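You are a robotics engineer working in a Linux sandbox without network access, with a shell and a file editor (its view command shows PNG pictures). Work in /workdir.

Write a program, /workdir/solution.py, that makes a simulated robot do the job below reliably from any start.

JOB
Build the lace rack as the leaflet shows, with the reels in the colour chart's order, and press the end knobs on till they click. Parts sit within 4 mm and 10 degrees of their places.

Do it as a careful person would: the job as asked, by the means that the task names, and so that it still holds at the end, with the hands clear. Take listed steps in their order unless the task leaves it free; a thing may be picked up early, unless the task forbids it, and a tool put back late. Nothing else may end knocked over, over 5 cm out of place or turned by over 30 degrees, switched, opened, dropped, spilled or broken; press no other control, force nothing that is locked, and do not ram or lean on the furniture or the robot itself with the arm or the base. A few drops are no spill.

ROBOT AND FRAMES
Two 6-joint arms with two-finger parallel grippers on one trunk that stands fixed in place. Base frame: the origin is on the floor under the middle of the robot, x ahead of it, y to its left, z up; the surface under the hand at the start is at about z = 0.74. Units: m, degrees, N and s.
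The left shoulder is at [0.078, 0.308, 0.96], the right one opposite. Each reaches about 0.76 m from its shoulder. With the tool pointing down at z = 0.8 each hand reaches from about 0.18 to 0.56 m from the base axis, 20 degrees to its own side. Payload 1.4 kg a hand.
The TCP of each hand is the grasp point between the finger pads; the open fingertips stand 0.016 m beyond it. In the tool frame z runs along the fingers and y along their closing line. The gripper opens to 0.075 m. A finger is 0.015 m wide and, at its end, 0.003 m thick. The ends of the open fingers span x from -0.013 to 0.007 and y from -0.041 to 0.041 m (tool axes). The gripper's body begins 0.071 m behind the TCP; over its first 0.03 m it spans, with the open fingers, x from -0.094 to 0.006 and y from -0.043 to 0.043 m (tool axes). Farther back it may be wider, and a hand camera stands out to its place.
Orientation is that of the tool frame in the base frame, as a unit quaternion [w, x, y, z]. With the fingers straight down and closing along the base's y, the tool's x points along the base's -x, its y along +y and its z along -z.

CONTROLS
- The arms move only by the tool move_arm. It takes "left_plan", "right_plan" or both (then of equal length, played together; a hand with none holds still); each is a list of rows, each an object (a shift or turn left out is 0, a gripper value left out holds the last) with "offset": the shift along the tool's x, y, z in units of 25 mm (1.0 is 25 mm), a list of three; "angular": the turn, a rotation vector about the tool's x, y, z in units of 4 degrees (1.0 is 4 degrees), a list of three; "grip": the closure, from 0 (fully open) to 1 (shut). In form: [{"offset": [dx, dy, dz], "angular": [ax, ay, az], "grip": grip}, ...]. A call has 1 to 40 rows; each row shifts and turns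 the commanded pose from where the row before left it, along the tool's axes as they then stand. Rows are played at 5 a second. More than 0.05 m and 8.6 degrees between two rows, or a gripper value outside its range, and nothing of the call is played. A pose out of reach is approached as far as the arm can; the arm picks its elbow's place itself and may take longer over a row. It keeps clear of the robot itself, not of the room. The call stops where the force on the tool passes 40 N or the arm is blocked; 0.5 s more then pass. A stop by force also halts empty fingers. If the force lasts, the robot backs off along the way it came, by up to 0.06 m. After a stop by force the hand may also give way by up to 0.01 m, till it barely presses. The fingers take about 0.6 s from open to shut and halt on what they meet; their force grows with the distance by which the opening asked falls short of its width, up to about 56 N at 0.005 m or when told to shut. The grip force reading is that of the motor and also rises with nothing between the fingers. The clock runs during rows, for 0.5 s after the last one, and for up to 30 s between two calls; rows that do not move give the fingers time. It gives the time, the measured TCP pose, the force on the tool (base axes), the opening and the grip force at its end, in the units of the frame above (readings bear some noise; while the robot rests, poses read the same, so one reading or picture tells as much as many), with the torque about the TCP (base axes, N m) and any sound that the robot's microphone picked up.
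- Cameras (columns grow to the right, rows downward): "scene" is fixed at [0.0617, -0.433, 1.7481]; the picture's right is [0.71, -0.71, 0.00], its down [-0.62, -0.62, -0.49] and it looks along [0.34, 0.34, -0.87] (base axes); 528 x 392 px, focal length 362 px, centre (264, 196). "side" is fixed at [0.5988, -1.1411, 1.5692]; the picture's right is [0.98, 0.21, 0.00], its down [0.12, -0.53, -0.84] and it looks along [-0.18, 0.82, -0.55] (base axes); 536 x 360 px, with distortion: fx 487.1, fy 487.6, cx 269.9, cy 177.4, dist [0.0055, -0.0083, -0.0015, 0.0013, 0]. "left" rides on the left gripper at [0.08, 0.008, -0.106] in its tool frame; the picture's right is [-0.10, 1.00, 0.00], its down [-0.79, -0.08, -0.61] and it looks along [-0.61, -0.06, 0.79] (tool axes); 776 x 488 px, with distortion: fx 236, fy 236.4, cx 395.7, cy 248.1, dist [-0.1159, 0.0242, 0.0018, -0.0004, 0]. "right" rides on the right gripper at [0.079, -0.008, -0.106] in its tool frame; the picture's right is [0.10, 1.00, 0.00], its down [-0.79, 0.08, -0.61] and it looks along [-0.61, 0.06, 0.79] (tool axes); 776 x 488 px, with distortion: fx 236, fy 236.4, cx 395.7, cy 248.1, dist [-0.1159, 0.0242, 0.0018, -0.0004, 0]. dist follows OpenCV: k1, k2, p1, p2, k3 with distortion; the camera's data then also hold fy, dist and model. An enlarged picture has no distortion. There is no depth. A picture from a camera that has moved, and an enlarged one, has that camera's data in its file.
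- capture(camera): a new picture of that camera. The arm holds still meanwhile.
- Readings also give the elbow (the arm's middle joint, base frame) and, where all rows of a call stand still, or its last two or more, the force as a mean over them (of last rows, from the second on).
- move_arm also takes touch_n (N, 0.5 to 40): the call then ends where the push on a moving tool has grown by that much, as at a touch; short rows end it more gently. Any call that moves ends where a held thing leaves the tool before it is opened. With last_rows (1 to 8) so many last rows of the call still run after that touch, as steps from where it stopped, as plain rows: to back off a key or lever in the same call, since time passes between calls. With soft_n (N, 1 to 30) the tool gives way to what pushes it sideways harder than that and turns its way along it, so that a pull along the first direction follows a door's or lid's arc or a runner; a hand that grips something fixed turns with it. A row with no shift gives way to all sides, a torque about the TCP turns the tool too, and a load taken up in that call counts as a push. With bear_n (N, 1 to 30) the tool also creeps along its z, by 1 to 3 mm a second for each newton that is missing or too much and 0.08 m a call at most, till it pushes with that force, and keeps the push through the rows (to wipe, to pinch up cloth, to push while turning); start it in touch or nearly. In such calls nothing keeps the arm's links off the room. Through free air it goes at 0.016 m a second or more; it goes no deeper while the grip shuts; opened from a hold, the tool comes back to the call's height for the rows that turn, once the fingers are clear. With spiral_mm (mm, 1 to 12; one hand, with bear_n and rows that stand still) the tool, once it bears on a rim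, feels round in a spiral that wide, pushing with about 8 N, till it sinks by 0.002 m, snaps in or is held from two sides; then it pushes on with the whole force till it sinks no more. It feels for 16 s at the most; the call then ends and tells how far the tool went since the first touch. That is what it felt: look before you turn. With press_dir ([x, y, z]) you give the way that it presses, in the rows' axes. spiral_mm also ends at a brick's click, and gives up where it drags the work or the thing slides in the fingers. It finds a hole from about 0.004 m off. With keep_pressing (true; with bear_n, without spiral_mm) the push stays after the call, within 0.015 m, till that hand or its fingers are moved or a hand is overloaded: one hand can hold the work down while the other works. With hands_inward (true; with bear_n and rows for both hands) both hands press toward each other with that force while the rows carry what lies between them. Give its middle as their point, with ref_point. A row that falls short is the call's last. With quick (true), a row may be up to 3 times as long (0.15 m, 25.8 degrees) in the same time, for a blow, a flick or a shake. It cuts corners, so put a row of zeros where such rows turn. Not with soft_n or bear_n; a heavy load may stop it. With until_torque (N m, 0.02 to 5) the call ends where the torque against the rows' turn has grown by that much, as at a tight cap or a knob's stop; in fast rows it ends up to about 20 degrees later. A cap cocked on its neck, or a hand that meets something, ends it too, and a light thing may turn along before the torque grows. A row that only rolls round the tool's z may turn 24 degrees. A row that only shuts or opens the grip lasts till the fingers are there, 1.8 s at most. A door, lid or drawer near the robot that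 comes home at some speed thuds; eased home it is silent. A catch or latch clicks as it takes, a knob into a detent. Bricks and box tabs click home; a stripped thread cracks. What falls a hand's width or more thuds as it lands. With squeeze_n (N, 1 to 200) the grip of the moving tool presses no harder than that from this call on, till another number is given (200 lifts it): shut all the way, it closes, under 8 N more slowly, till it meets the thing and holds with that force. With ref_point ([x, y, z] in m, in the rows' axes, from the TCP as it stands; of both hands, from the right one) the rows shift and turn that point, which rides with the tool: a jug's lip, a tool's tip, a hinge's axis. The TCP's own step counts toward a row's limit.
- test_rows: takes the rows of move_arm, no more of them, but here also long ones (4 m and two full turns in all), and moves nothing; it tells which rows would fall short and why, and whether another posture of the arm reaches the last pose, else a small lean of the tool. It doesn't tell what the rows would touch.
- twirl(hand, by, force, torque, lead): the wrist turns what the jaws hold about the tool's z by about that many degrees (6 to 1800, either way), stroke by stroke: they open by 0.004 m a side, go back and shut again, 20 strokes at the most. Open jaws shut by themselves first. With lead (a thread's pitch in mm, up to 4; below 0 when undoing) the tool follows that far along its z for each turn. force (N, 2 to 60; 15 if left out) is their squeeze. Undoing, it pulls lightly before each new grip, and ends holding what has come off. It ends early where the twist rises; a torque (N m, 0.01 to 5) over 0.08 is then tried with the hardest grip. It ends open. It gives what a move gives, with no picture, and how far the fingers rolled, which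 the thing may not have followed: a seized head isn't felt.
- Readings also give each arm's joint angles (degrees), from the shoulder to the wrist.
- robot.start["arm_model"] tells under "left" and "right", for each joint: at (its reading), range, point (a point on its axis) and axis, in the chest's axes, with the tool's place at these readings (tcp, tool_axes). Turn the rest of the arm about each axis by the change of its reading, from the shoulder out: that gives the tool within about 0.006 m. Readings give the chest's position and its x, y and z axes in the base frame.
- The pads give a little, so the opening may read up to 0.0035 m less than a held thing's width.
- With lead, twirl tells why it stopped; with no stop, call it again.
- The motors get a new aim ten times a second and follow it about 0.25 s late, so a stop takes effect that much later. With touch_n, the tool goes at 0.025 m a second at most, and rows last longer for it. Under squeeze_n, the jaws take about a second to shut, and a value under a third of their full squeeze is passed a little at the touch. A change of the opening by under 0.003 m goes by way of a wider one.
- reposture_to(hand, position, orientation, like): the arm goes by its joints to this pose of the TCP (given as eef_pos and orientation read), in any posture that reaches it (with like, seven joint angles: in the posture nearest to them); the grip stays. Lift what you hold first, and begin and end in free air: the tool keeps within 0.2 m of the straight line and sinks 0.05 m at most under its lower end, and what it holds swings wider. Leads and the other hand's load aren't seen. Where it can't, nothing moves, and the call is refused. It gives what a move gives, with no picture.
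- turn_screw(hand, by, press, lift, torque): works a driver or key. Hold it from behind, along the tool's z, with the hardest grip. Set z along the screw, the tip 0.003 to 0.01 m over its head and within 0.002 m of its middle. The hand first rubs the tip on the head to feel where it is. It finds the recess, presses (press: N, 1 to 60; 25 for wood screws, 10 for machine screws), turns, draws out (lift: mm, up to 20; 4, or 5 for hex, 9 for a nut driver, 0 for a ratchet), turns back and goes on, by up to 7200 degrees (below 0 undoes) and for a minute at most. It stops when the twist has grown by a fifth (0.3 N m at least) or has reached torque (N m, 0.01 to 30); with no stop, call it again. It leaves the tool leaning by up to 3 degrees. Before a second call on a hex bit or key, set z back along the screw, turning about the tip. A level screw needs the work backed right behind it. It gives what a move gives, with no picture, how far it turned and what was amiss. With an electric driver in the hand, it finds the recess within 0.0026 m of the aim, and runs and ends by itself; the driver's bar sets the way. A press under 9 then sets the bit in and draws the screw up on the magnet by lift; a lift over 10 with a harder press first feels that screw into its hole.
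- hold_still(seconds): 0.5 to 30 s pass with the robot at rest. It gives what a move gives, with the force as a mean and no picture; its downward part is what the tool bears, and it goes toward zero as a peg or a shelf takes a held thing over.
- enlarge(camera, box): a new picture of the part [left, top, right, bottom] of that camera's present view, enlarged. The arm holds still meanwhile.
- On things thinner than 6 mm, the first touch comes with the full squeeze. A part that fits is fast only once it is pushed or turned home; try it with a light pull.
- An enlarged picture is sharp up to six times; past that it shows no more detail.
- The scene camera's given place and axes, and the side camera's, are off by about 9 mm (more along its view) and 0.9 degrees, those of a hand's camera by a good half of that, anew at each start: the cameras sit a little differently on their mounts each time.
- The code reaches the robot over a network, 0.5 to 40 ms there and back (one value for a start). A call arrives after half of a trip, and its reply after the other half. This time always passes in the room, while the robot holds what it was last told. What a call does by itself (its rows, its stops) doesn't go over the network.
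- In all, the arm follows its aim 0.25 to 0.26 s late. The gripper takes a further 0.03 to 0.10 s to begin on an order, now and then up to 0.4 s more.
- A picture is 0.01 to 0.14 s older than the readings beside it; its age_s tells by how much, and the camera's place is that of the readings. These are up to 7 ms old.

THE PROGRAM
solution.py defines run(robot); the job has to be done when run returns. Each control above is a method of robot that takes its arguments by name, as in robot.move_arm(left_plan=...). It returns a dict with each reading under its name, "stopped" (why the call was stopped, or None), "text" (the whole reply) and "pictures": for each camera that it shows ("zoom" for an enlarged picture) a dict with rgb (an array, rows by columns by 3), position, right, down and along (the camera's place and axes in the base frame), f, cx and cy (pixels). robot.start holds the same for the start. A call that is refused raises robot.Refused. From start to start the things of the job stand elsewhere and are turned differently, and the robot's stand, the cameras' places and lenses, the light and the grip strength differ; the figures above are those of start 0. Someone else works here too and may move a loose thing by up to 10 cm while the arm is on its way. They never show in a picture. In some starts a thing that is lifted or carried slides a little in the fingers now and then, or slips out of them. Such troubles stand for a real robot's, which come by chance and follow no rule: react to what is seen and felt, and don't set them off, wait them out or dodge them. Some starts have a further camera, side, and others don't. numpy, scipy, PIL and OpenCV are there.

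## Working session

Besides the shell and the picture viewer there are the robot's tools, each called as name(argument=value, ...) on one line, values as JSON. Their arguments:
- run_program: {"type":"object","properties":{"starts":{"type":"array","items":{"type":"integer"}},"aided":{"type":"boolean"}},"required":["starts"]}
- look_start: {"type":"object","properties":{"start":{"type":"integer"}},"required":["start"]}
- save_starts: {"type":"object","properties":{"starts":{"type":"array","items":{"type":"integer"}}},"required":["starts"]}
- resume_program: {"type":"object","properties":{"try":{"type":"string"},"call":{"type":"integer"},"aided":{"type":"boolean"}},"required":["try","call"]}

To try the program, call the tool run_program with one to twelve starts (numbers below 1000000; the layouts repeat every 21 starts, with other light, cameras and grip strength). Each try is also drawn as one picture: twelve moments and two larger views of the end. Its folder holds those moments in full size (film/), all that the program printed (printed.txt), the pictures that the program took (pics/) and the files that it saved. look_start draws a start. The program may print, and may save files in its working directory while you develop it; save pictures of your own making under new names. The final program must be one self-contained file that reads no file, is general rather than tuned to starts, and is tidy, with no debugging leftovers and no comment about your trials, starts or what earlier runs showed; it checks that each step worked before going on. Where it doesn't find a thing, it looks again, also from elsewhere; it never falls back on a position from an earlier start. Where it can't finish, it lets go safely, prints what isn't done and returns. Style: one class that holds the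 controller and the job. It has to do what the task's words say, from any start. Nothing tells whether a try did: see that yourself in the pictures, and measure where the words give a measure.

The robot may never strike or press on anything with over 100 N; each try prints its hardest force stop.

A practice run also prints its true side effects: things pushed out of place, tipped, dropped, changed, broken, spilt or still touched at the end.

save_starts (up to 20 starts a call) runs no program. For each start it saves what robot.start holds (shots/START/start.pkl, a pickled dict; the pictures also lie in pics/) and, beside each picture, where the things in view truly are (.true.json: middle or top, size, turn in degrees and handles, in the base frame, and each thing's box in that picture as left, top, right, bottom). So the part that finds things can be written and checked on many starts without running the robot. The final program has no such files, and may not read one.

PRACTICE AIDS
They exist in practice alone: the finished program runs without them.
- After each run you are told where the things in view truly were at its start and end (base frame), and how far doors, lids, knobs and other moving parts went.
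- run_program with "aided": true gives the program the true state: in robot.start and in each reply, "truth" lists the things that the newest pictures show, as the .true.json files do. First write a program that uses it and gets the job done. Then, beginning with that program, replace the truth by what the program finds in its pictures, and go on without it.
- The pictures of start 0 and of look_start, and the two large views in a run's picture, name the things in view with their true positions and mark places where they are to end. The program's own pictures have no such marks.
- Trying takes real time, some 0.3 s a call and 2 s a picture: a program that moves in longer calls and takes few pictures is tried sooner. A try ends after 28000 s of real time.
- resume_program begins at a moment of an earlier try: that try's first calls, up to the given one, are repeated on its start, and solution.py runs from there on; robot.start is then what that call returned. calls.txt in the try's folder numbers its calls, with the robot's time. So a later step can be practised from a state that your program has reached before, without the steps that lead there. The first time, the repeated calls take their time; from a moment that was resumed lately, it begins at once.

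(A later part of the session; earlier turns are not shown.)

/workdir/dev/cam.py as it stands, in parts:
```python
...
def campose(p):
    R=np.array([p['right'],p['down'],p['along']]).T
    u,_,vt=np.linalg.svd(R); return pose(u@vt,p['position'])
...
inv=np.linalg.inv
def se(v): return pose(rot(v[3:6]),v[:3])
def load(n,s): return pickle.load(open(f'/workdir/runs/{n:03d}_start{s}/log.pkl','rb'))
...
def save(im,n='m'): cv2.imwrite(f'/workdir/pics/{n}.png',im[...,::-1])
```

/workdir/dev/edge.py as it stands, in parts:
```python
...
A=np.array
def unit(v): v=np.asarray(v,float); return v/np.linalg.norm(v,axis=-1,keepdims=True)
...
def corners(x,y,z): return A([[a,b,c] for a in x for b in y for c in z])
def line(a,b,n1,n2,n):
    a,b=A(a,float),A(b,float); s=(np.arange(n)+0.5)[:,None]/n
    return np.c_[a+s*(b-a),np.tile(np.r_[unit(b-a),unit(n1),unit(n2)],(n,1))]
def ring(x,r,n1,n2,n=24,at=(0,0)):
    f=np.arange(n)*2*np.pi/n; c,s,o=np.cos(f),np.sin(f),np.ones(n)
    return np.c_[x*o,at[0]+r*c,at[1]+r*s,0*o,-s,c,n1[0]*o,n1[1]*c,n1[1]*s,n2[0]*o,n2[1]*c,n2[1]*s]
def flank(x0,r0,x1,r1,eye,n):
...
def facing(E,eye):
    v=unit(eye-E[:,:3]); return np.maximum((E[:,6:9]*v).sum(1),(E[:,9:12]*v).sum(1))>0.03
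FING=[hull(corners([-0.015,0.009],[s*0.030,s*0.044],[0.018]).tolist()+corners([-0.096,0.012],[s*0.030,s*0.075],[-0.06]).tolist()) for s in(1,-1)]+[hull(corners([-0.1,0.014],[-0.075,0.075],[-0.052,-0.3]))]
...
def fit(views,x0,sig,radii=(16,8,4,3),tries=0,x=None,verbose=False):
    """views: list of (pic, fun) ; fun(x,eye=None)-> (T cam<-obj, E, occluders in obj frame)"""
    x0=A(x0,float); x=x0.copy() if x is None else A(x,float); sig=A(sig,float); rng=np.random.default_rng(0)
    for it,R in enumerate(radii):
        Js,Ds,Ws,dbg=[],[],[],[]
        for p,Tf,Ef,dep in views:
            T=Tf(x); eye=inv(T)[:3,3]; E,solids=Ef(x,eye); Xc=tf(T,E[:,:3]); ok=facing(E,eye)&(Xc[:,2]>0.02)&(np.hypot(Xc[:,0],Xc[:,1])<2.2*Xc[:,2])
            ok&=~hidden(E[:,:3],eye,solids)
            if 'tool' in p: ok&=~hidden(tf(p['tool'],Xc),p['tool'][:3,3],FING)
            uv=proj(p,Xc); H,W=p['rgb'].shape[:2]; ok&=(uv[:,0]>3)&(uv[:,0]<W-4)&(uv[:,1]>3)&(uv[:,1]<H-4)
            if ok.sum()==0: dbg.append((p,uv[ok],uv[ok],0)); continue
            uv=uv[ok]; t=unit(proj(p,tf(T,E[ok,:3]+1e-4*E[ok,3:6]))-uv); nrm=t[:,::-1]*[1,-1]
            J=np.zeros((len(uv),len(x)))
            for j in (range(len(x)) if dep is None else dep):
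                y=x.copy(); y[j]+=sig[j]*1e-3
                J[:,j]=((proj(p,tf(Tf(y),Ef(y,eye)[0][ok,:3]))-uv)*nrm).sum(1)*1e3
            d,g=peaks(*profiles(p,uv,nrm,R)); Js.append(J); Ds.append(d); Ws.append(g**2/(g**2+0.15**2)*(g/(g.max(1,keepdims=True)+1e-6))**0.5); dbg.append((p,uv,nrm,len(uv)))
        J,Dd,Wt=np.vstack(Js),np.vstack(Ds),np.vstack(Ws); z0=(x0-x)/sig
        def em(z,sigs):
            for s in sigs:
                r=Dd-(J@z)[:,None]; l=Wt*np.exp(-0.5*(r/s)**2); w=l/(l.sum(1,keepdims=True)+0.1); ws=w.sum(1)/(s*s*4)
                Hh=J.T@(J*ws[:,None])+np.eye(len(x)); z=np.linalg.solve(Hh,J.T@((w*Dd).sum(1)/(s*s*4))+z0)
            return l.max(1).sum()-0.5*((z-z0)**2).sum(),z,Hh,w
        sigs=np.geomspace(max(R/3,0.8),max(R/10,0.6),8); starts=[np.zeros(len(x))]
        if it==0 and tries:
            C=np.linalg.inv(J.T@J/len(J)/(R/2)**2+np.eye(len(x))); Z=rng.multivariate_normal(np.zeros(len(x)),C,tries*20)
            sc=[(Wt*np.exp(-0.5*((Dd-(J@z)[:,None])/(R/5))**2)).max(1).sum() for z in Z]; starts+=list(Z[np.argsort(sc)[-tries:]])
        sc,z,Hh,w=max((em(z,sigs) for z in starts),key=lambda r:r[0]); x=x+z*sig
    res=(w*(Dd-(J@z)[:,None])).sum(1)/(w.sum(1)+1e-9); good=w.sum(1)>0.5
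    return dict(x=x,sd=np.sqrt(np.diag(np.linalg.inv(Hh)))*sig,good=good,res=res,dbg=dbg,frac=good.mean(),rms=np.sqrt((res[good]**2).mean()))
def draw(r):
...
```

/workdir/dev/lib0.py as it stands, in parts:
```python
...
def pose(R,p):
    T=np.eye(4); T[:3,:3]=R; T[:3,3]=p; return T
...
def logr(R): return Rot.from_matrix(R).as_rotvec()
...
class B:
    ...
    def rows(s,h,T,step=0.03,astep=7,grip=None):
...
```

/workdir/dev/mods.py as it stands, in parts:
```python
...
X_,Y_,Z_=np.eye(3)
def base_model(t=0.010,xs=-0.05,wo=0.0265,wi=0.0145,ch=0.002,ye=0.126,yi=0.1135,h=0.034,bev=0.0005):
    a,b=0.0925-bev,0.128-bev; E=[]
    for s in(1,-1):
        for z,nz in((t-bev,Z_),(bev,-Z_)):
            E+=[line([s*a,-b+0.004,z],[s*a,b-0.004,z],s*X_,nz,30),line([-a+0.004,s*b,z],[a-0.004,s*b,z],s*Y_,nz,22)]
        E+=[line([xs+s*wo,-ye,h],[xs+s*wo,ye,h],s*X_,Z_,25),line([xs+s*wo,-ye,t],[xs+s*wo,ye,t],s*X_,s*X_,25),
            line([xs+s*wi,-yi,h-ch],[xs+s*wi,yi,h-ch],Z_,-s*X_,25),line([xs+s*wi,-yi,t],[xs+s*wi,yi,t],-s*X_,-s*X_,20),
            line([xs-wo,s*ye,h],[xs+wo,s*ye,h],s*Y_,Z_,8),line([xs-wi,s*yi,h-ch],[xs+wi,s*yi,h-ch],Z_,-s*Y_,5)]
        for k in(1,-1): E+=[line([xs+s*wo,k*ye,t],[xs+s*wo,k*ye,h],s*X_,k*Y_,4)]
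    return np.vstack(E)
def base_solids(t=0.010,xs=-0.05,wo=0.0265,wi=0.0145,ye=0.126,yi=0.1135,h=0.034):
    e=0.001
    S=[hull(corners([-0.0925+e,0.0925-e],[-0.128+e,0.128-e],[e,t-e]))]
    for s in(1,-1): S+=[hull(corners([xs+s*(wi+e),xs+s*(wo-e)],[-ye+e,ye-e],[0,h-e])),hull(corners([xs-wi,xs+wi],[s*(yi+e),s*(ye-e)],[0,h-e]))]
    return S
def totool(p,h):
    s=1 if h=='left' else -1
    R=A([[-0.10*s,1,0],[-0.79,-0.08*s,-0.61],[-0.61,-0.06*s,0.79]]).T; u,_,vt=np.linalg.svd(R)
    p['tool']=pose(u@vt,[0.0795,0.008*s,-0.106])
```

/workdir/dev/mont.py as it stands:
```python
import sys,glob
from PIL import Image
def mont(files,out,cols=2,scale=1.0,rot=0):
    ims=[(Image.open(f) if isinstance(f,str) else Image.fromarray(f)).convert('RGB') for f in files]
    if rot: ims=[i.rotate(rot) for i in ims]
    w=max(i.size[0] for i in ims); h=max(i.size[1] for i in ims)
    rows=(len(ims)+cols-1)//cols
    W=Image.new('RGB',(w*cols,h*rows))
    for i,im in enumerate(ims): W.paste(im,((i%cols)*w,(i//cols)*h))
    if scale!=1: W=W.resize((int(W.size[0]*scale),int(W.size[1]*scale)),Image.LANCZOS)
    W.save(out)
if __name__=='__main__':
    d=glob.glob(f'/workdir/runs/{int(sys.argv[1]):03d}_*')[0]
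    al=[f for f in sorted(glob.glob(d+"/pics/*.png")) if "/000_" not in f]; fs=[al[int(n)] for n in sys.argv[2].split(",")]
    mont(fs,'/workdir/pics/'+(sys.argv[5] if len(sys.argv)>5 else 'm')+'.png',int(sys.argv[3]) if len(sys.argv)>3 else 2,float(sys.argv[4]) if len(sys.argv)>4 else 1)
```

View /workdir/pics/m.png

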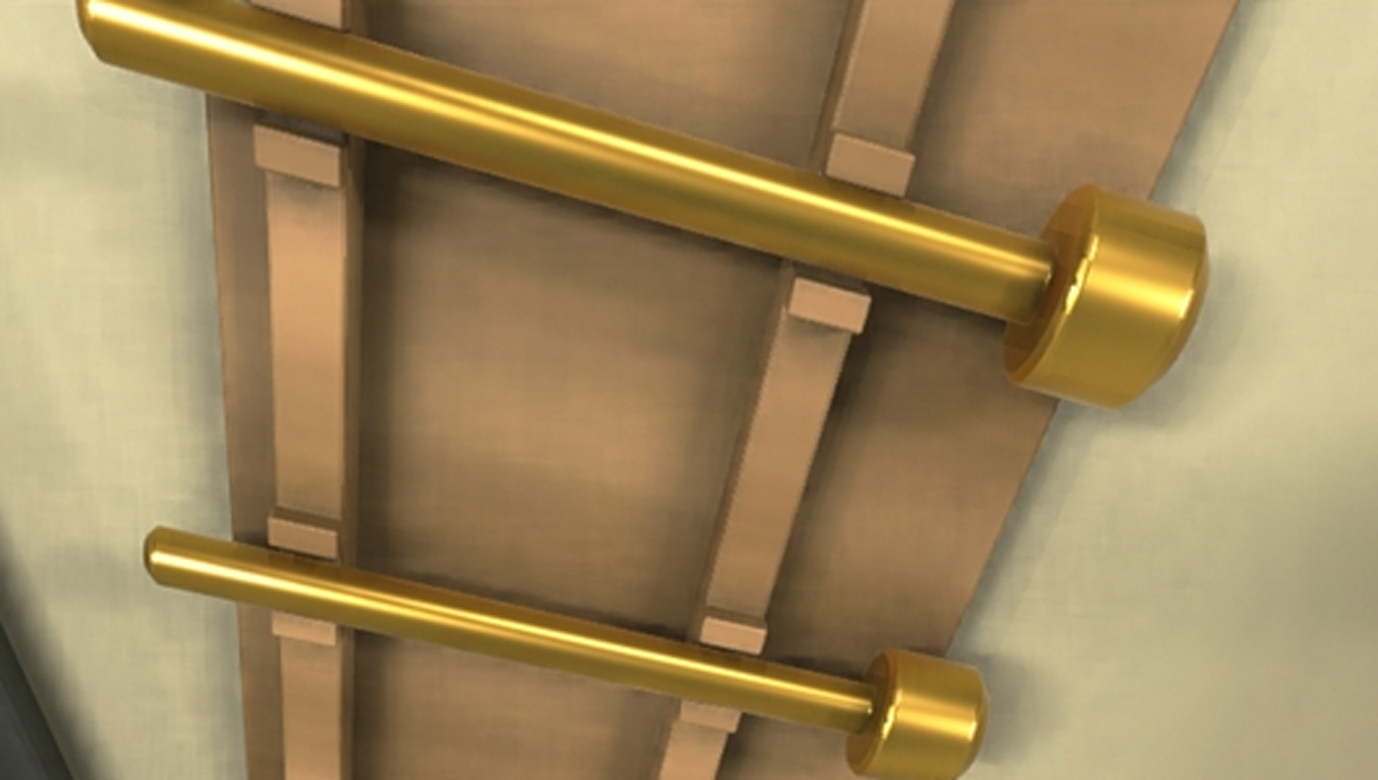

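```bash
cd /workdir/dev; cat > kin.py <<'E'
from mods import *
from scipy.spatial.transform import Rotation as Rot
IDX=[0,1,3,4,5,6]
class Kin:
    def __init__(s,start,h):
        m=start['arm_model'][h]; s.q0=np.radians(m['at'])[IDX]; s.lim=np.radians(m['range'])[IDX]
        c=A([0,0,0.96]); s.p=A(m['point'])[IDX]+c; s.a=unit(A(m['axis'])[IDX]); u,_,vt=np.linalg.svd(A(m['tool_axes']).T); s.T0=pose(u@vt,A(m['tcp'])+c)
    def fk(s,q,jac=False):
        R=np.eye(3); t=np.zeros(3); ax=[]; pt=[]
        for i in range(6):
            ax.append(R@s.a[i]); pt.append(R@s.p[i]+t); Q=rot(s.a[i]*(q[i]-s.q0[i])); t=t+R@(s.p[i]-Q@s.p[i]); R=R@Q
        T=pose(R,t)@s.T0
        if not jac: return T
        ax,pt=A(ax),A(pt); return T,np.vstack([np.cross(ax,T[:3,3]-pt).T,ax.T]),ax,pt
    def ik(s,T,q,n=30):
        q=q.copy()
        for _ in range(n):
            M,J,_,_=s.fk(q,True); e=np.r_[T[:3,3]-M[:3,3],logr(T[:3,:3]@M[:3,:3].T)]
            if np.abs(e).max()<1e-6: break
            d=np.linalg.solve(J.T@J+1e-5*np.eye(6),J.T@e); q+=d*min(1,0.4/np.abs(d).max())
        return q,np.abs(e).max()
def readpose(r,h):
    w,x,y,z=r[h+'_orientation']; return pose(Rot.from_quat([x,y,z,w]).as_matrix(),r[h+'_eef_pos'])
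E
cat > m5.py <<'E'
from kin import *
np.set_printoptions(suppress=True,linewidth=200)
shape=dict(t=0.011,xs=-0.0482,wo=0.026,wi=0.0143,ch=0.0027,ye=0.1244,yi=0.113,bev=0.0006)
E0=base_model(**shape); S0=base_solids(t=0.01,xs=-0.0482,wo=0.026,ye=0.1244)
out={}
for s in(3,2,19):
    st=pickle.load(open(f'../runs/006_start{s}/start.pkl','rb')); L=load(6,s); tr=st['truth'][0]; Tw=pose(Rz(tr['yaw']),tr['centre'][:2]+[0.74])
    for h in('left','right'):
        k=Kin(st,h); print(s,h); rows=[]; dq=np.zeros(6)
        for l in L:
            if l['cam']!=h or l['tag']!='base': continue
            p=l['pic']; totool(p,h); q=np.radians(l['read'][h+'_joint angles'])[IDX]; M=readpose(l['read'],h); C=campose(p); mount=inv(M)@C
            F=k.fk(q); fe=np.r_[(F[:3,3]-M[:3,3])*1e3,np.degrees(logr(F[:3,:3]@M[:3,:3].T))]
            q,_=k.ik(M,q)
            Tf=lambda x: inv(k.fk(q+x[:6])@mount@pose(np.eye(3),x[6:9]))@Tw
            best=None
            for x0 in(dq,np.zeros(6)):
                r=fit([(p,Tf,lambda x,e:(E0,S0),None)],np.r_[x0,0,0,0],[0.02,0.02,0.02,0.05,0.05,0.05]+[0.001]*3,radii=(30,12,6,4,3),tries=10)
                if best is None or r['frac']>best['frac']: best=r
            r=best
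            if r['frac']>0.75: dq=r['x'][:6]; rows.append((p,q,mount,Tf(r['x'])))
            Tt=Tw@inv(Tf(r['x']))@inv(mount)
            print(np.degrees(q).round(0),'dq',np.degrees(r['x'][:6]).round(1),'dp',((Tt[:3,3]-M[:3,3])*1e3).round(1),round(r['frac'],2),len(r['good']),'fk',np.abs(fe[:3]).max().round(1))
        out[s,h]=(k,Tw,rows)
pickle.dump(out,open('/tmp/cal.pkl','wb'))
E
python3 m5.py
```

```text
3 left
[31. 24. 77. 67. 97. 30.] dq [-1.4 -1.5  1.1 -0.6 -2.4  1.7] dp [-0.9  2.5  4.8] 0.87 268 fk 0.2
[ 40.   5.  97.  55. 109.  36.] dq [-1.3 -1.3  0.3 -0.2 -2.6  1.7] dp [-0.8  0.7  4.7] 0.87 235 fk 0.3
[23. 41. 59. 79. 91. 23.] dq [-1.3 -1.6  1.5 -1.5 -2.3  1.7] dp [1.9 0.4 4.9] 0.88 232 fk 0.6
[ 26.  24.  87.  50.  86. -12.] dq [-1.1 -1.7  1.6 -0.6 -1.8  2.1] dp [-3.8  2.6  3.9] 0.76 217 fk 0.5
[ 30.  35.  64.  74.  83. -48.] dq [-1.1 -0.9  0.6 -0.1 -1.6  2.1] dp [-2.1  3.7  3.2] 0.77 299 fk 0.3
[ 15.  22.  86.  61.  57. -71.] dq [-1.  -0.7 -0.1  1.2 -1.1  1.6] dp [-3.8  4.2  5.7] 0.92 236 fk 0.3
[ 18.   8. 116.  44.  57. -68.] dq [-1.6 -0.5 -0.7  2.  -1.4  0.7] dp [-1.4  5.7  6.2] 0.94 270 fk 0.3
[ 19. -11. 127.  23.  71. -19.] dq [-1.7 -1.2 -0.4  1.9 -2.6  1. ] dp [-4.3  4.   6.9] 0.89 220 fk 0.0
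[ 35.   8. 124.  15.  98.  12.] dq [-1.1 -2.5  2.1 -0.8 -2.4  1.7] dp [-5.7  2.9  4.5] 0.86 220 fk 0.6
[27. 40. 72. 59. 96. 36.] dq [-1.1 -2.   2.2 -1.7 -2.3  1.6] dp [0.2 0.7 5. ] 0.88 199 fk 0.5
[27. 36. 65. 77. 99. 71.] dq [-1.5 -1.8  2.2 -1.8 -2.2  1.4] dp [2.5 3.3 3.9] 0.89 253 fk 0.5
[18. 31. 77. 73. 90. 88.] dq [-1.7 -1.8  2.  -1.8 -2.1  1. ] dp [2.8 4.9 4.9] 0.84 256 fk 0.2
[ 23.  -4. 103.  62.  98.  22.] dq [-2.  -1.9  1.7 -1.4 -2.7  2. ] dp [-1.1  1.3  1.2] 0.85 315 fk 0.5
[31. 23. 77. 66. 98. 30.] dq [-1.7 -1.2  0.7 -0.5 -2.6  1.6] dp [0.9 3.  4.7] 0.9 238 fk 0.4
[43. 19. 89. 59. 96. 23.] dq [-0.8 -1.3  0.7  0.  -1.6  2.2] dp [-2.4  1.4  4.6] 0.82 285 fk 0.4
[32. 24. 77. 66. 97. 30.] dq [-1.2 -1.2  0.7 -0.5 -2.5  1.7] dp [-0.5  0.4  4.9] 0.88 242 fk 0.2
3 right
[ 58.  44.  39.  80. 114.  54.] dq [ 1.1  0.6 -0.3  0.9  0.9  2.2] dp [-6.4  3.7 -3.2] 0.87 245 fk 0.4
[46. 56. 33. 71. 92.  6.] dq [ 0.7  0.1 -0.2  1.6  1.1  2.1] dp [-7.7 -1.3 -0.9] 0.93 257 fk 0.3
[ 38.  40.  62.  56.  63. -46.] dq [-0.7 -0.1  0.4  1.9  0.2 -0.2] dp [ -2.8 -10.5  -3. ] 0.84 207 fk 0.2
[ 44.  26.  95.  34.  65. -40.] dq [-1.2 -1.1  1.4  1.5 -0.  -0.3] dp [ -1.8 -15.   -1.7] 0.86 244 fk 0.4
[ 47.  12. 106.  18.  91.   1.] dq [-0.5 -1.2  1.3  1.3 -0.7  0.4] dp [-5.9 -8.9 -3. ] 0.9 236 fk 0.2
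[ 55.  36.  84.  30. 108.  29.] dq [ 0.6 -0.8  1.6  0.3  0.6  1.4] dp [-8.2 -3.8 -3. ] 0.87 241 fk 0.5
[ 49.  23.  73.  71. 105.  47.] dq [ 1.9 -0.4  0.9  0.2  1.1  3.1] dp [-10.1   5.9  -1.4] 0.91 311 fk 0.3
2 left
[ 54.  36.  54.  72. 114.  50.] dq [-0.5  0.3  0.1  3.1  0.2 -0.4] dp [-4.2 13.4 -4.6] 0.93 297 fk 0.3
[42. 49. 45. 65. 91.  2.] dq [-0.6 -0.2  0.6  2.4  0.9 -0.6] dp [-3.7 14.3 -3. ] 0.9 221 fk 0.6
[ 34.  38.  64.  57.  62. -51.] dq [-1.   0.2  0.1  2.2  0.6 -1.1] dp [-0.5 12.9 -4.7] 0.84 225 fk 0.3
[ 40.  23.  98.  35.  64. -45.] dq [-1.6  0.7 -0.1  2.3  0.5 -1.7] dp [ 3.6 15.8 -6.9] 0.92 224 fk 0.4
[ 42.   9. 109.  18.  88.  -2.] dq [-1.3  0.3  0.3  2.7 -0.2 -1.4] dp [ -1.2  15.1 -10.2] 0.87 271 fk 0.3
[ 51.  31.  91.  26. 107.  26.] dq [-1.1  0.3 -0.1  3.3 -0.1 -1. ] dp [-1.8 16.6 -6.7] 0.99 276 fk 0.6
[ 45.  20.  78.  69. 104.  43.] dq [-0.2  0.2  0.   2.9  0.4 -0.4] dp [-6.7 10.8 -2. ] 0.96 305 fk 0.3
[55. 59. 21. 84. 99. 35.] dq [-0.7  1.1  0.7  4.2  0.7 -0.4] dp [ -4.6  21.6 -14.2] 0.95 293 fk 0.3
2 right
[34. 31. 66. 70. 98. 33.] dq [ 1.9 -3.2  1.9 -0.5  0.7  6.2] dp [-12.8  10.6  13.5] 0.88 299 fk 0.4
[ 42.  12.  88.  57. 109.  38.] dq [ 2.6 -4.5  3.  -0.7  0.7  6.7] dp [-18.7   8.   12.6] 0.9 297 fk 0.2
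[26. 51. 42. 87. 90. 26.] dq [ 2.3 -5.1  4.8 -2.9  1.6  6.6] dp [-9.3 14.2 16.4] 0.83 269 fk 0.2
[ 29.  30.  79.  52.  87. -10.] dq [ 0.1 -5.8  6.  -3.   0.3  4.5] dp [-12.9  -3.7  13.2] 0.81 223 fk 0.2
[ 33.  43.  50.  79.  83. -46.] dq [ 0.2 -6.   7.3 -4.3  0.9  4.5] dp [-9.1 -4.5 12.4] 0.87 199 fk 0.5
[ 19.  27.  80.  61.  58. -67.] dq [-1.  -5.7  6.3 -3.6  0.5  2.3] dp [ -9.  -12.2   9.4] 0.86 201 fk 0.4
[ 23.  12. 112.  41.  58. -63.] dq [-1.5 -4.5  4.2 -2.1  0.1  1.9] dp [ -5.3 -11.8   7. ] 0.86 221 fk 0.4
[ 24.  -6. 123.  20.  75. -16.] dq [-1.3 -6.3  3.8  0.1 -1.2  3. ] dp [-15.9  -9.6  12.5] 0.93 216 fk 0.4
[ 38.  14. 117.  16. 100.  15.] dq [ 1.  -6.2  5.3 -1.6  0.   5. ] dp [-18.7  -1.3  13.2] 0.95 253 fk 0.7
[30. 47. 59. 66. 97. 39.] dq [ 1.4 -6.4  8.1 -4.7  0.3  5.4] dp [-13.3   7.7  12.7] 0.93 252 fk 0.2
[ 30.  45.  51.  83. 100.  75.] dq [ 2.3 -6.7  8.8 -5.7  0.8  6.4] dp [-10.8  12.7  10.9] 0.79 220 fk 0.3
[22. 37. 68. 76. 90. 91.] dq [ 2.5 -8.   9.6 -7.   1.2  6.4] dp [-11.1  11.1  13.6] 0.9 216 fk 0.2
[27.  2. 98. 63. 99. 26.] dq [ 1.3 -7.4  6.  -2.7 -0.1  5.4] dp [-17.6   2.7   9.4] 0.98 305 fk 0.4
[34. 31. 67. 70. 99. 33.] dq [ 1.1 -6.4  6.9 -3.6 -0.1  5.4] dp [-14.9   3.9  12.8] 0.9 299 fk 0.4
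[45. 26. 78. 62. 97. 25.] dq [ 1.2 -6.3  6.5 -3.5 -0.2  5.3] dp [-16.1   1.   12.3] 0.94 296 fk 0.1
[34. 30. 67. 70. 98. 32.] dq [ 1.3 -6.2  6.6 -3.5 -0.2  5.3] dp [-15.6   5.4  12.9] 0.89 299 fk 0.1
19 left
[ 38.  40.  70.  46.  64. -46.] dq [ 0.5 -2.1  2.1 -0.3 -0.4  0.4] dp [-10.4   0.5   6.6] 0.77 234 fk 0.4
[40. 26. 86. 23. 86. -4.] dq [ 0.5 -2.8  3.1 -1.2 -1.8 -0.2] dp [-13.7  -1.4   6.1] 0.86 232 fk 0.4
[ 47.  50.  58.  39. 105.  23.] dq [ 1.1 -2.7  5.  -3.3 -0.9  1.1] dp [-13.9  -6.    0.5] 0.8 237 fk 0.2
[ 42.  43.  43.  80. 104.  39.] dq [ 1.9 -1.   0.7 -0.7 -0.9  2.3] dp [-12.4 -15.3   4.5] 0.88 301 fk 0.3
19 right
[25. 44. 44. 77. 96. 24.] dq [-0.8 -0.1  0.7 -3.5 -2.2 -2. ] dp [11.5  2.8 -0.8] 0.96 192 fk 0.5
[ 31.  19.  80.  55. 104.  27.] dq [-0.3 -0.4  0.8 -3.3 -1.5 -1.5] dp [7.7 5.8 2.3] 0.91 192 fk 0.1
[ 21.  42.  59.  60.  84. -18.] dq [-0.1 -0.8  1.9 -3.9 -2.2 -1.2] dp [ 6.6  7.7 -0.2] 0.95 210 fk 0.2
[ 12.  43.  52.  76.  57. -76.] dq [ 0.4 -1.7  2.8 -3.9 -2.2 -0.8] dp [ 3.2 10.2  3.5] 0.96 186 fk 0.3
[ 13.  25.  94.  52.  57. -74.] dq [ 0.8 -2.5  3.1 -4.3 -1.6 -0.1] dp [ 0.1 10.   5.5] 0.98 212 fk 0.2
[ 13.   7. 110.  23.  68. -24.] dq [ 0.7 -2.2  2.3 -4.1 -1.  -0.9] dp [ 1.5  7.7 10.1] 0.97 155 fk 0.4
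[ 27.  21. 106.  18.  94.   5.] dq [-0.  -1.3  2.2 -4.7 -1.4 -1.7] dp [5.3 5.3 5.3] 0.94 238 fk 0.2
[16. 13. 87. 62. 95. 15.] dq [-0.1 -1.5  2.3 -4.7 -1.7 -1.5] dp [8.3 5.5 0.6] 0.88 331 fk 0.5
[25. 45. 41. 79. 96. 24.] dq [-0.9 -1.7  3.  -4.9 -2.2 -2.3] dp [10.5  1.9  1.6] 0.97 191 fk 0.5
[35. 34. 67. 65. 94. 15.] dq [-0.1 -1.6  3.5 -5.4 -1.5 -1.1] dp [ 5.7  7.  -2.7] 0.92 262 fk 0.6
[25. 44. 44. 77. 96. 24.] dq [-0.6 -1.9  4.1 -5.6 -2.1 -2. ] dp [ 8.4  4.  -1.6] 0.97 201 fk 0.3
```

```bash
cd /workdir/dev; cat > m6.py <<'E'
from kin import *
from functools import lru_cache
np.set_printoptions(suppress=True,linewidth=200)
out=pickle.load(open('/tmp/cal.pkl','rb'))
names=['t','xs','wo','wi','ch','ye','yi','bev']
@lru_cache(100)
def Em(s): return base_model(**dict(zip(names,s)))
S0=base_solids(t=0.009,xs=-0.0482,wo=0.026,ye=0.1244)
rows=[r for v in out.values() for r in v[2][::3]]
for t0 in (0.011,0.009):
  s0=[t0,-0.0482,0.026,0.0143,0.0027,0.1244,0.113,0.0006]
  views=[(p,lambda x,i=i,T=T: T@se(x[8+6*i:14+6*i]),lambda x,e:(Em(tuple(x[:8])),S0),list(range(8))+list(range(8+6*i,14+6*i))) for i,(p,q,m,T) in enumerate(rows)]
  n=len(views)
  r=fit(views,s0+[0]*6*n,[0.002]*7+[0.0005]+([0.005]*3+[0.03]*3)*n,radii=(6,6,4,4,3,3,3))
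  print(n,{k:float(v) for k,v in zip(names,(r['x'][:8]*1e3).round(2))},(r['sd'][:8]*1e3).round(2),r['frac'],r['rms'])
E
python3 m6.py
cat > m7.py <<'E'
from kin import *
L=load(7,3)
save(np.vstack([cv2.resize(L[1]['pic']['rgb'][150:392,300:528],None,fx=3,fy=3,interpolation=cv2.INTER_CUBIC)[:500],cv2.resize(L[3]['pic']['rgb'][110:300,40:268],None,fx=3,fy=3,interpolation=cv2.INTER_CUBIC)[:400]]))
E
python3 m7.py
```

```text
24 {'t': 12.22, 'xs': -47.35, 'wo': 26.16, 'wi': 15.75, 'ch': 0.0, 'ye': 124.5, 'yi': 114.18, 'bev': 1.17} [0.18 0.1  0.05 0.05 0.12 0.19 0.2  0.14] 0.9522582861068178 0.393452632490196
24 {'t': 12.21, 'xs': -47.36, 'wo': 26.16, 'wi': 15.75, 'ch': 0.02, 'ye': 124.44, 'yi': 114.14, 'bev': 1.17} [0.18 0.1  0.05 0.05 0.12 0.19 0.2  0.14] 0.9529694473051836 0.3939265951533615
```

View /workdir/pics/m.png

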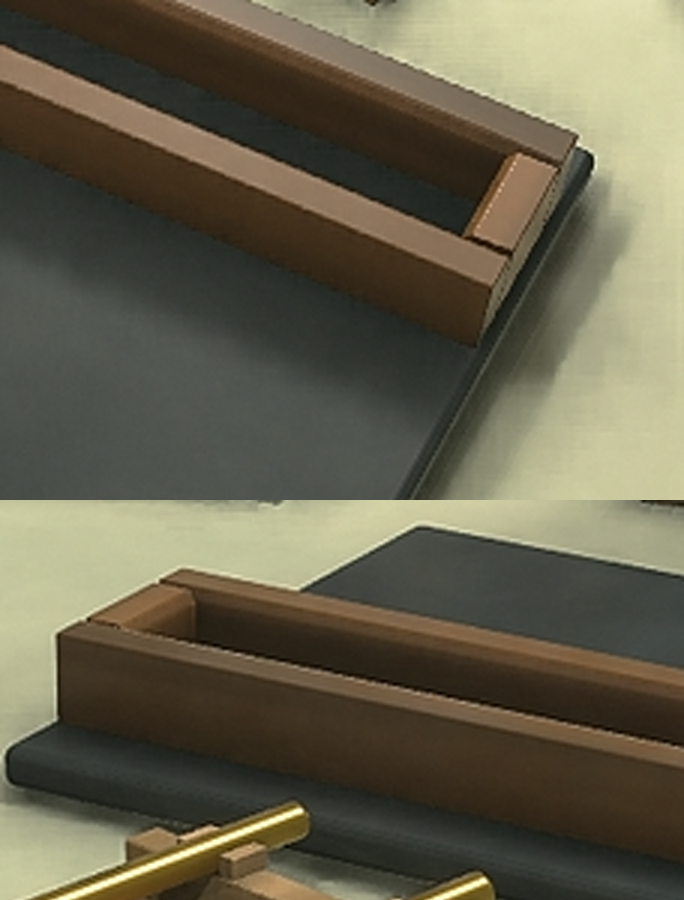

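```bash
cd /workdir/dev; python3 - <<'E'
s=open('edge.py').read()
s=s.replace("def line(a,b,n1,n2,n):","def line(a,b,n1,n2,n,rim=0):").replace("np.r_[unit(b-a),unit(n1),unit(n2)]","np.r_[unit(b-a),unit(n1),unit(n2),rim]")
s=s.replace("n=24,at=(0,0)):","n=24,at=(0,0),rim=0):").replace("n2[1]*c,n2[1]*s]","n2[1]*c,n2[1]*s,rim*o]")
s=s.replace("return np.maximum((E[:,6:9]*v).sum(1),(E[:,9:12]*v).sum(1))>0.03","a,b=(E[:,6:9]*v).sum(1),(E[:,9:12]*v).sum(1); return (np.maximum(a,b)>0.0)&((E[:,12]==0)|(np.minimum(a,b)<=0.0))")
s=s.replace("dbg=dbg,frac","dbg=dbg,H=Hh/np.outer(sig,sig),frac")
open('edge.py','w').write(s)
s=open('mods.py').read()
a=s.index('def base_model'); b=s.index('def base_solids')
s=s[:a]+'''def base_model(t=0.012,xs=-0.0475,wo=0.0262,wi=0.0142,ch=0.002,ye=0.1247,yi=0.1127,h=0.034,bev=0.002):
    E=[]
    for s in(1,-1):
        for u,v,a,b,n in((s*X_,Y_,0.0925,0.124,30),(s*Y_,X_,0.128,0.088,22)):
            for d,z,n1,n2 in((a-bev,t,Z_,Z_+u),(a,t-bev,Z_+u,u),(a,bev,u,u-Z_),(a-bev,0,u-Z_,-Z_)):
                E+=[line(u*d+z*Z_-v*b,u*d+z*Z_+v*b,n1,n2,n,1)]
        u=s*X_
        for d,z,n1,n2,rim,l in((wo,h,u,Z_,1,ye),(wo,t,u,u,0,ye),(wi,h-ch,Z_-u,-u,1,yi),(wi+ch,h,Z_,Z_-u,1,yi),(wi,t,-u,-u,0,yi)):
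            E+=[line([xs+s*d,-l,z],[xs+s*d,l,z],n1,n2,25,rim)]
        E+=[line([xs-wo,s*ye,h],[xs+wo,s*ye,h],s*Y_,Z_,8,1),line([xs-wi,s*yi,h-ch],[xs+wi,s*yi,h-ch],Z_-s*Y_,-s*Y_,5,1),line([xs-wo,s*ye,t],[xs+wo,s*ye,t],s*Y_,s*Y_,8)]
        for k in(1,-1): E+=[line([xs+s*wo,k*ye,t],[xs+s*wo,k*ye,h],s*X_,k*Y_,4,1)]
    return np.vstack(E)
'''+s[b:].replace("t=0.010,xs=-0.05,wo=0.0265,wi=0.0145,ye=0.126,yi=0.1135","t=0.012,xs=-0.0475,wo=0.0262,wi=0.0142,ye=0.1247,yi=0.1127")
open('mods.py','w').write(s)
s=open('m6.py').read()
s=s.replace("(0.011,0.009)","(0.012,)").replace("-0.0482,0.026,0.0143,0.0027,0.1244,0.113,0.0006","-0.0475,0.0262,0.0142,0.002,0.1247,0.1127,0.002").replace("t=0.009,xs=-0.0482,wo=0.026,ye=0.1244","")
open('m6.py','w').write(s)
E
python3 m6.py
cat > m8.py <<'E'
from kin import *
np.set_printoptions(suppress=True,linewidth=200)
out=pickle.load(open('/tmp/cal.pkl','rb')); E0=base_model(); S0=base_solids(); D={}
for key,(k,Tw,rows) in out.items():
    D[key]=(k,Tw,[])
    for p,q,m,T in rows:
        r=fit([(p,lambda x:se(x)@T,lambda x,e:(E0,S0),None)],np.zeros(6),[0.01]*3+[0.05]*3,radii=(8,5,3,3))
        D[key][2].append((q,m,se(r['x'])@T,r['H']))
pickle.dump(D,open('/tmp/cal2.pkl','wb'))
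E
python3 m8.py
cat > m9.py <<'E'
from kin import *
np.set_printoptions(suppress=True,linewidth=200)
D=pickle.load(open('/tmp/cal2.pkl','rb'))
def grav(k,q):
    T,J,ax,pt=k.fk(q,True); w=T[:3,3]-0.0446*T[:3,0]
    ms=[(1.2,(pt[1]+pt[2])/2),(1.0,(pt[2]+pt[3])/2),(0.4,pt[3]),(0.4,pt[4]),(0.8,w-0.1*T[:3,2])]; first=[1,2,3,4,5]
    return A([sum(np.cross(c-pt[j],[0,0,-9.81*m])@ax[j] for (m,c),f in zip(ms,first) if f>=j) for j in range(6)])
def run(use,verbose=False):
  tot=[]
  for key,(k,Tw,rows) in D.items():
    G=[grav(k,r[0]) for r in rows]
    sig=np.r_[[0.03]*3,[0.05]*3,[0.003*1]*3,[0.007]*3,0.001,0.001,0.0003,0.001,0.001,0.008,[0.003*('g' in use)+1e-9]*3,[0.01*('g' in use)+1e-9]*3,[0.02*('s' in use)+1e-9]*6,[0.003*('b' in use)+1e-9]*3,[0.01*('b' in use)+1e-9]*3]
    def errs(z):
        x=z*sig; e=[]
        for (q,m,T,H),g in zip(rows,G):
            P=inv(se(x[30:36])@k.fk(q+x[:6]+x[18:24]*g+x[24:30]*(q-k.q0))@m@se(x[6:12]))@Tw@se(x[12:18]); d=T@inv(P); e.append(np.r_[d[:3,3],logr(d[:3,:3])])
        return A(e)
    W=[np.linalg.cholesky(inv(inv(r[3])+np.diag(A([0.0005]*3+[0.002]*3)**2))).T for r in rows]
    s=least_squares(lambda z:np.r_[np.concatenate([w@e for w,e in zip(W,errs(z))]),z],np.zeros(36)); e=errs(s.x); x=s.x*sig
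    print(use,key,len(rows),'rms mm',(np.sqrt((e[:,:3]**2).mean(0))*1e3).round(2),'deg',np.degrees(np.sqrt((e[:,3:]**2).mean(0))).round(2),'dq',np.degrees(x[:6]).round(1),'mount',(x[6:9]*1e3).round(1),np.degrees(x[9:12]).round(1), np.degrees(x[18:24]).round(2) if 'g' in use else '',x[24:30].round(3) if 's' in use else '',(x[30:36]*1e3).round(1) if 'b' in use else '')
    if verbose and key==(3,'left'): print(np.c_[e[:,:3]*1e3,np.degrees(e[:,3:])].round(1))
run('',True); run('g'); run('s'); run('gb')
E
python3 m9.py
```

```text
24 {'t': 11.72, 'xs': -48.05, 'wo': 26.17, 'wi': 14.88, 'ch': 2.24, 'ye': 125.18, 'yi': 114.44, 'bev': 2.26} [0.21 0.09 0.06 0.08 0.26 0.16 0.28 0.31] 0.9640674651674407 0.30179948656970695
 (3, 'left') 16 rms mm [1.12 1.55 1.21] deg [0.31 0.28 0.22] dq [-0.7 -0.2  0.8 -1.1 -1.2  2.4] mount [-0.2  5.6 -5.1] [ 0.1 -0.3 -0.3]   
[[-1.   0.   0.3 -0.1 -0.   0.1]
 [ 1.1 -3.1 -2.  -0.4  0.  -0.1]
 [-0.2  2.4  0.7  0.8  0.4  0.2]
 [ 1.3  0.6  0.8 -0.1 -0.4 -0.1]
 [ 1.1  1.1  0.3 -0.1 -0.4 -0. ]
 [ 1.5 -1.3 -1.8 -0.2 -0.   0.1]
 [-1.5 -0.8  0.1 -0.1 -0.   0.1]
 [ 0.3 -2.8  0.6 -0.1  0.2 -0.3]
 [-0.6  1.3  0.8  0.3  0.2 -0.4]
 [-0.4  1.3  0.   0.3  0.4 -0. ]
 [-0.9 -0.3 -1.6 -0.3 -0.   0.1]
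 [-1.4 -0.9 -0.5 -0.3  0.3 -0.1]
 [ 1.2  1.1  2.9  0.4 -0.4  0.5]
 [-1.2 -1.3 -1.2 -0.2 -0.   0.2]
 [ 1.9  1.9  0.5 -0.  -0.6 -0.5]
 [ 0.9 -0.6 -0.4 -0.2  0.2 -0.1]]
 (3, 'right') 7 rms mm [2.3  1.51 1.37] deg [0.3  0.37 0.19] dq [-0.4  0.1  1.1 -0.5  0.5  0.6] mount [ 3.5  0.1 -9.8] [0.  0.6 0.3]   
 (2, 'left') 8 rms mm [2.02 2.13 2.1 ] deg [0.59 0.35 0.4 ] dq [-1.   2.8 -2.8  3.7 -0.6  0. ] mount [ 1.6  3.9 -8.2] [0.3 0.8 0.5]   
 (2, 'right') 16 rms mm [2.   1.64 0.9 ] deg [0.33 0.27 0.15] dq [ 0.4 -0.5  0.9 -3.3  0.   3.9] mount [ -3.2   4.6 -18.5] [0.2 0.4 0.6]   
 (19, 'left') 4 rms mm [2.23 4.16 2.12] deg [0.58 0.49 0.5 ] dq [-0.3 -1.6  2.6 -2.6 -2.2 -0.2] mount [-5.6 -2.4 -7.6] [-0.2 -0.5 -0.1]   
 (19, 'right') 11 rms mm [1.77 2.82 1.13] deg [0.35 0.24 0.2 ] dq [-0.1 -0.3  0.7 -2.9 -1.6 -1.8] mount [0.8 2.7 5. ] [-0.7  0.1 -0. ]   
g (3, 'left') 16 rms mm [1.4  1.48 1.09] deg [0.32 0.3  0.23] dq [-0.7 -1.6  1.3 -1.2 -1.2  2.5] mount [-0.4  4.4 -4.2] [ 0.1 -0.3 -0.3] [-0.    0.09 -0.02  0.44  0.34 -0.  ]  
g (3, 'right') 7 rms mm [2.4  1.45 1.24] deg [0.26 0.38 0.19] dq [-0.4 -1.   1.  -0.6  0.4  0.7] mount [ 3.8 -1.6 -8.5] [0.  0.5 0.2] [-0.    0.06  0.06  0.4   0.5  -0.  ]  
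g (2, 'left') 8 rms mm [2.04 2.06 1.78] deg [0.51 0.32 0.32] dq [-1.   1.3  1.4  3.  -0.5  0.1] mount [ 1.  -0.1 -6.2] [0.3 0.8 0.6] [ 0.    0.08 -0.74  1.89  0.06 -0.  ]  
g (2, 'right') 16 rms mm [2.52 1.46 0.76] deg [0.35 0.32 0.19] dq [ 0.5 -3.3  2.1 -3.4  0.1  4. ] mount [ -3.4   1.8 -15.9] [0.1 0.4 0.6] [-0.    0.17 -0.03  0.7   1.56 -0.  ]  
g (19, 'left') 4 rms mm [1.97 3.55 2.05] deg [0.6  0.49 0.46] dq [-0.2 -4.1  2.2 -2.6 -2.  -0.1] mount [-5.2 -3.  -6.3] [-0.1 -0.5 -0.1] [ 0.    0.17  0.18 -0.12  0.44 -0.  ]  
g (19, 'right') 11 rms mm [2.14 2.8  1.42] deg [0.46 0.26 0.23] dq [-0.1 -3.3  1.1 -3.2 -1.5 -1.7] mount [1.1 1.4 5.6] [-0.6  0.1 -0. ] [ 0.    0.18  0.18 -0.16 -0.01  0.  ]  
s (3, 'left') 16 rms mm [1.36 1.41 1.05] deg [0.33 0.28 0.23] dq [-0.8 -0.9  1.1 -1.1 -1.2  2.3] mount [-0.4  4.  -4. ] [ 0.1 -0.3 -0.3]  [-0.004  0.011 -0.    -0.007 -0.004 -0.002] 
s (3, 'right') 7 rms mm [2.34 1.33 0.97] deg [0.25 0.4  0.2 ] dq [ 0.1 -0.2  0.9 -0.4  0.5  0.6] mount [ 3.8 -1.7 -9.3] [-0.1  0.5  0.2]  [-0.023  0.004 -0.002 -0.007 -0.013 -0.004] 
s (2, 'left') 8 rms mm [1.93 2.18 1.06] deg [0.55 0.3  0.34] dq [ 0.9  1.8 -3.   3.8 -0.6  0.6] mount [ 0.4 -0.4 -9. ] [0.7 1.1 0.8]  [-0.031  0.018  0.003 -0.009  0.004 -0.007] 
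s (2, 'right') 16 rms mm [2.47 1.48 0.89] deg [0.35 0.35 0.19] dq [ 0.2 -2.5  1.9 -3.3 -0.   4. ] mount [ -3.2   0.3 -14.6] [-0.   0.4  0.6]  [ 0.006  0.015 -0.009 -0.019 -0.02  -0.001] 
s (19, 'left') 4 rms mm [1.68 3.15 1.94] deg [0.56 0.44 0.45] dq [-0.2 -2.7  3.  -2.5 -2.  -0.2] mount [-5.2 -5.2 -4.9] [-0.3 -0.4 -0. ]  [-0.014  0.021 -0.001 -0.01  -0.017 -0.002] 
s (19, 'right') 11 rms mm [2.1  2.61 1.27] deg [0.43 0.24 0.22] dq [ 0.3 -2.   1.9 -3.3 -1.6 -1.7] mount [1.4 0.6 6. ] [-0.6  0.1 -0. ]  [-0.007  0.013 -0.008 -0.009 -0.004 -0.002] 
gb (3, 'left') 16 rms mm [1.25 1.41 1.11] deg [0.32 0.29 0.21] dq [-1.1 -0.8  1.1 -1.3 -1.3  2.5] mount [-0.3  3.9 -3.9] [ 0.1 -0.3 -0.3] [-0.    0.07 -0.    0.39  0.39  0.  ]  [ 2.6  2.   0.8  2.1 -6.1 -5.2]
gb (3, 'right') 7 rms mm [2.17 1.31 0.87] deg [0.22 0.33 0.16] dq [-1.2 -2.   1.7 -0.6  0.2  0.8] mount [ 3.6 -3.4 -8.7] [-0.1  0.5  0.2] [ 0.    0.11  0.06  0.35  0.39 -0.  ]  [ 2.1 -0.1 -0.5 -7.4 -4.5  4.6]
gb (2, 'left') 8 rms mm [1.86 1.86 1.6 ] deg [0.49 0.29 0.32] dq [-1.6  0.9  1.5  3.1 -0.7  0.3] mount [ 1.1  0.5 -6.8] [0.3 0.8 0.6] [-0.    0.1  -0.71  1.8   0.01 -0.  ]  [  5.7   2.8  -3.7   2.3  -7.6 -13.6]
gb (2, 'right') 16 rms mm [1.8  1.2  0.77] deg [0.29 0.23 0.12] dq [ 0.2  0.   0.3 -3.7 -0.1  4. ] mount [ -3.    2.4 -15.1] [0.3 0.4 0.6] [0.   0.03 0.03 0.53 1.13 0.  ]  [ -1.5  -1.2   3.    1.6 -10.5  -5.2]
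gb (19, 'left') 4 rms mm [1.56 2.55 1.42] deg [0.46 0.43 0.36] dq [-1.2 -0.5  0.3 -2.6 -2.5 -0.2] mount [-4.7 -1.4 -5. ] [ 0.1 -0.7 -0.3] [0.   0.06 0.12 0.14 0.48 0.  ]  [ -0.6   1.1   0.6   4.8 -14.3   4.9]
gb (19, 'right') 11 rms mm [1.61 1.66 1.06] deg [0.29 0.22 0.15] dq [-1.1 -0.4 -0.3 -3.3 -2.  -1.6] mount [-0.4  1.7  6.3] [-0.6  0.2  0.2] [ 0.    0.07  0.19 -0.17 -0.04 -0.  ]  [  0.6  -3.3  -0.7 -10.3 -12.4  -2.5]
```

```bash
cd /workdir
cd dev; cat > m7.py <<'E'
from kin import *
import mont
L=load(6,2); f=[l for l in L if l['tag']=='fingers']
mont.mont([f[i]['pic']['rgb'] for i in(2,0,1,5)],'/workdir/pics/m.png',2)
for s in (2,3,19):
  for h in('left','right'):
    p=[l for l in load(6,s) if l['tag']=='base' and l['cam']==h][0]; print((inv(readpose(p['read'],h))@campose(p['pic']))[:3].round(4).tolist())
for s in range(20):
    st=pickle.load(open(f'../shots/{s}/start.pkl','rb')); p=st['pictures']['left']; print((p['f'],p['cx'],p['cy'],p['dist'][0]),end=' ')
E
python3 m7.py
```

```text
[[-0.0972, -0.7857, -0.611, 0.0797], [0.9953, -0.076, -0.0606, 0.0081], [0.0012, -0.614, 0.7893, -0.1058]]
[[0.0966, -0.7871, -0.6092, 0.0786], [0.9953, 0.077, 0.0583, -0.0072], [0.0011, -0.612, 0.7908, -0.1041]]
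[[-0.0979, -0.7868, -0.6094, 0.0794], [0.9952, -0.0775, -0.0598, 0.0076], [-0.0002, -0.6123, 0.7906, -0.1057]]
[[0.0979, -0.7875, -0.6085, 0.0792], [0.9952, 0.0769, 0.0607, -0.0073], [-0.001, -0.6115, 0.7913, -0.1054]]
[[-0.0988, -0.7866, -0.6095, 0.0797], [0.9951, -0.0781, -0.0606, 0.0079], [0.0, -0.6125, 0.7905, -0.1059]]
[[0.0961, -0.7869, -0.6095, 0.0791], [0.9954, 0.0753, 0.0596, -0.0071], [-0.001, -0.6124, 0.7905, -0.1063]]
(236.0, 395.7, 248.1, np.float64(-0.1159)) (236.0, 395.7, 248.1, np.float64(-0.1159)) (236.0, 395.7, 248.1, np.float64(-0.1159)) (236.0, 395.7, 248.1, np.float64(-0.1159)) (236.0, 395.7, 248.1, np.float64(-0.1159)) (236.0, 395.7, 248.1, np.float64(-0.1159)) (236.0, 395.7, 248.1, np.float64(-0.1159)) (236.0, 395.7, 248.1, np.float64(-0.1159)) (236.0, 395.7, 248.1, np.float64(-0.1159)) (236.0, 395.7, 248.1, np.float64(-0.1159)) (236.0, 395.7, 248.1, np.float64(-0.1159)) (236.0, 395.7, 248.1, np.float64(-0.1159)) (236.0, 395.7, 248.1, np.float64(-0.1159)) (236.0, 395.7, 248.1, np.float64(-0.1159)) (236.0, 395.7, 248.1, np.float64(-0.1159)) (236.0, 395.7, 248.1, np.float64(-0.1159)) (236.0, 395.7, 248.1, np.float64(-0.1159)) (236.0, 395.7, 248.1, np.float64(-0.1159)) (236.0, 395.7, 248.1, np.float64(-0.1159)) (236.0, 395.7, 248.1, np.float64(-0.1159)) 
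```

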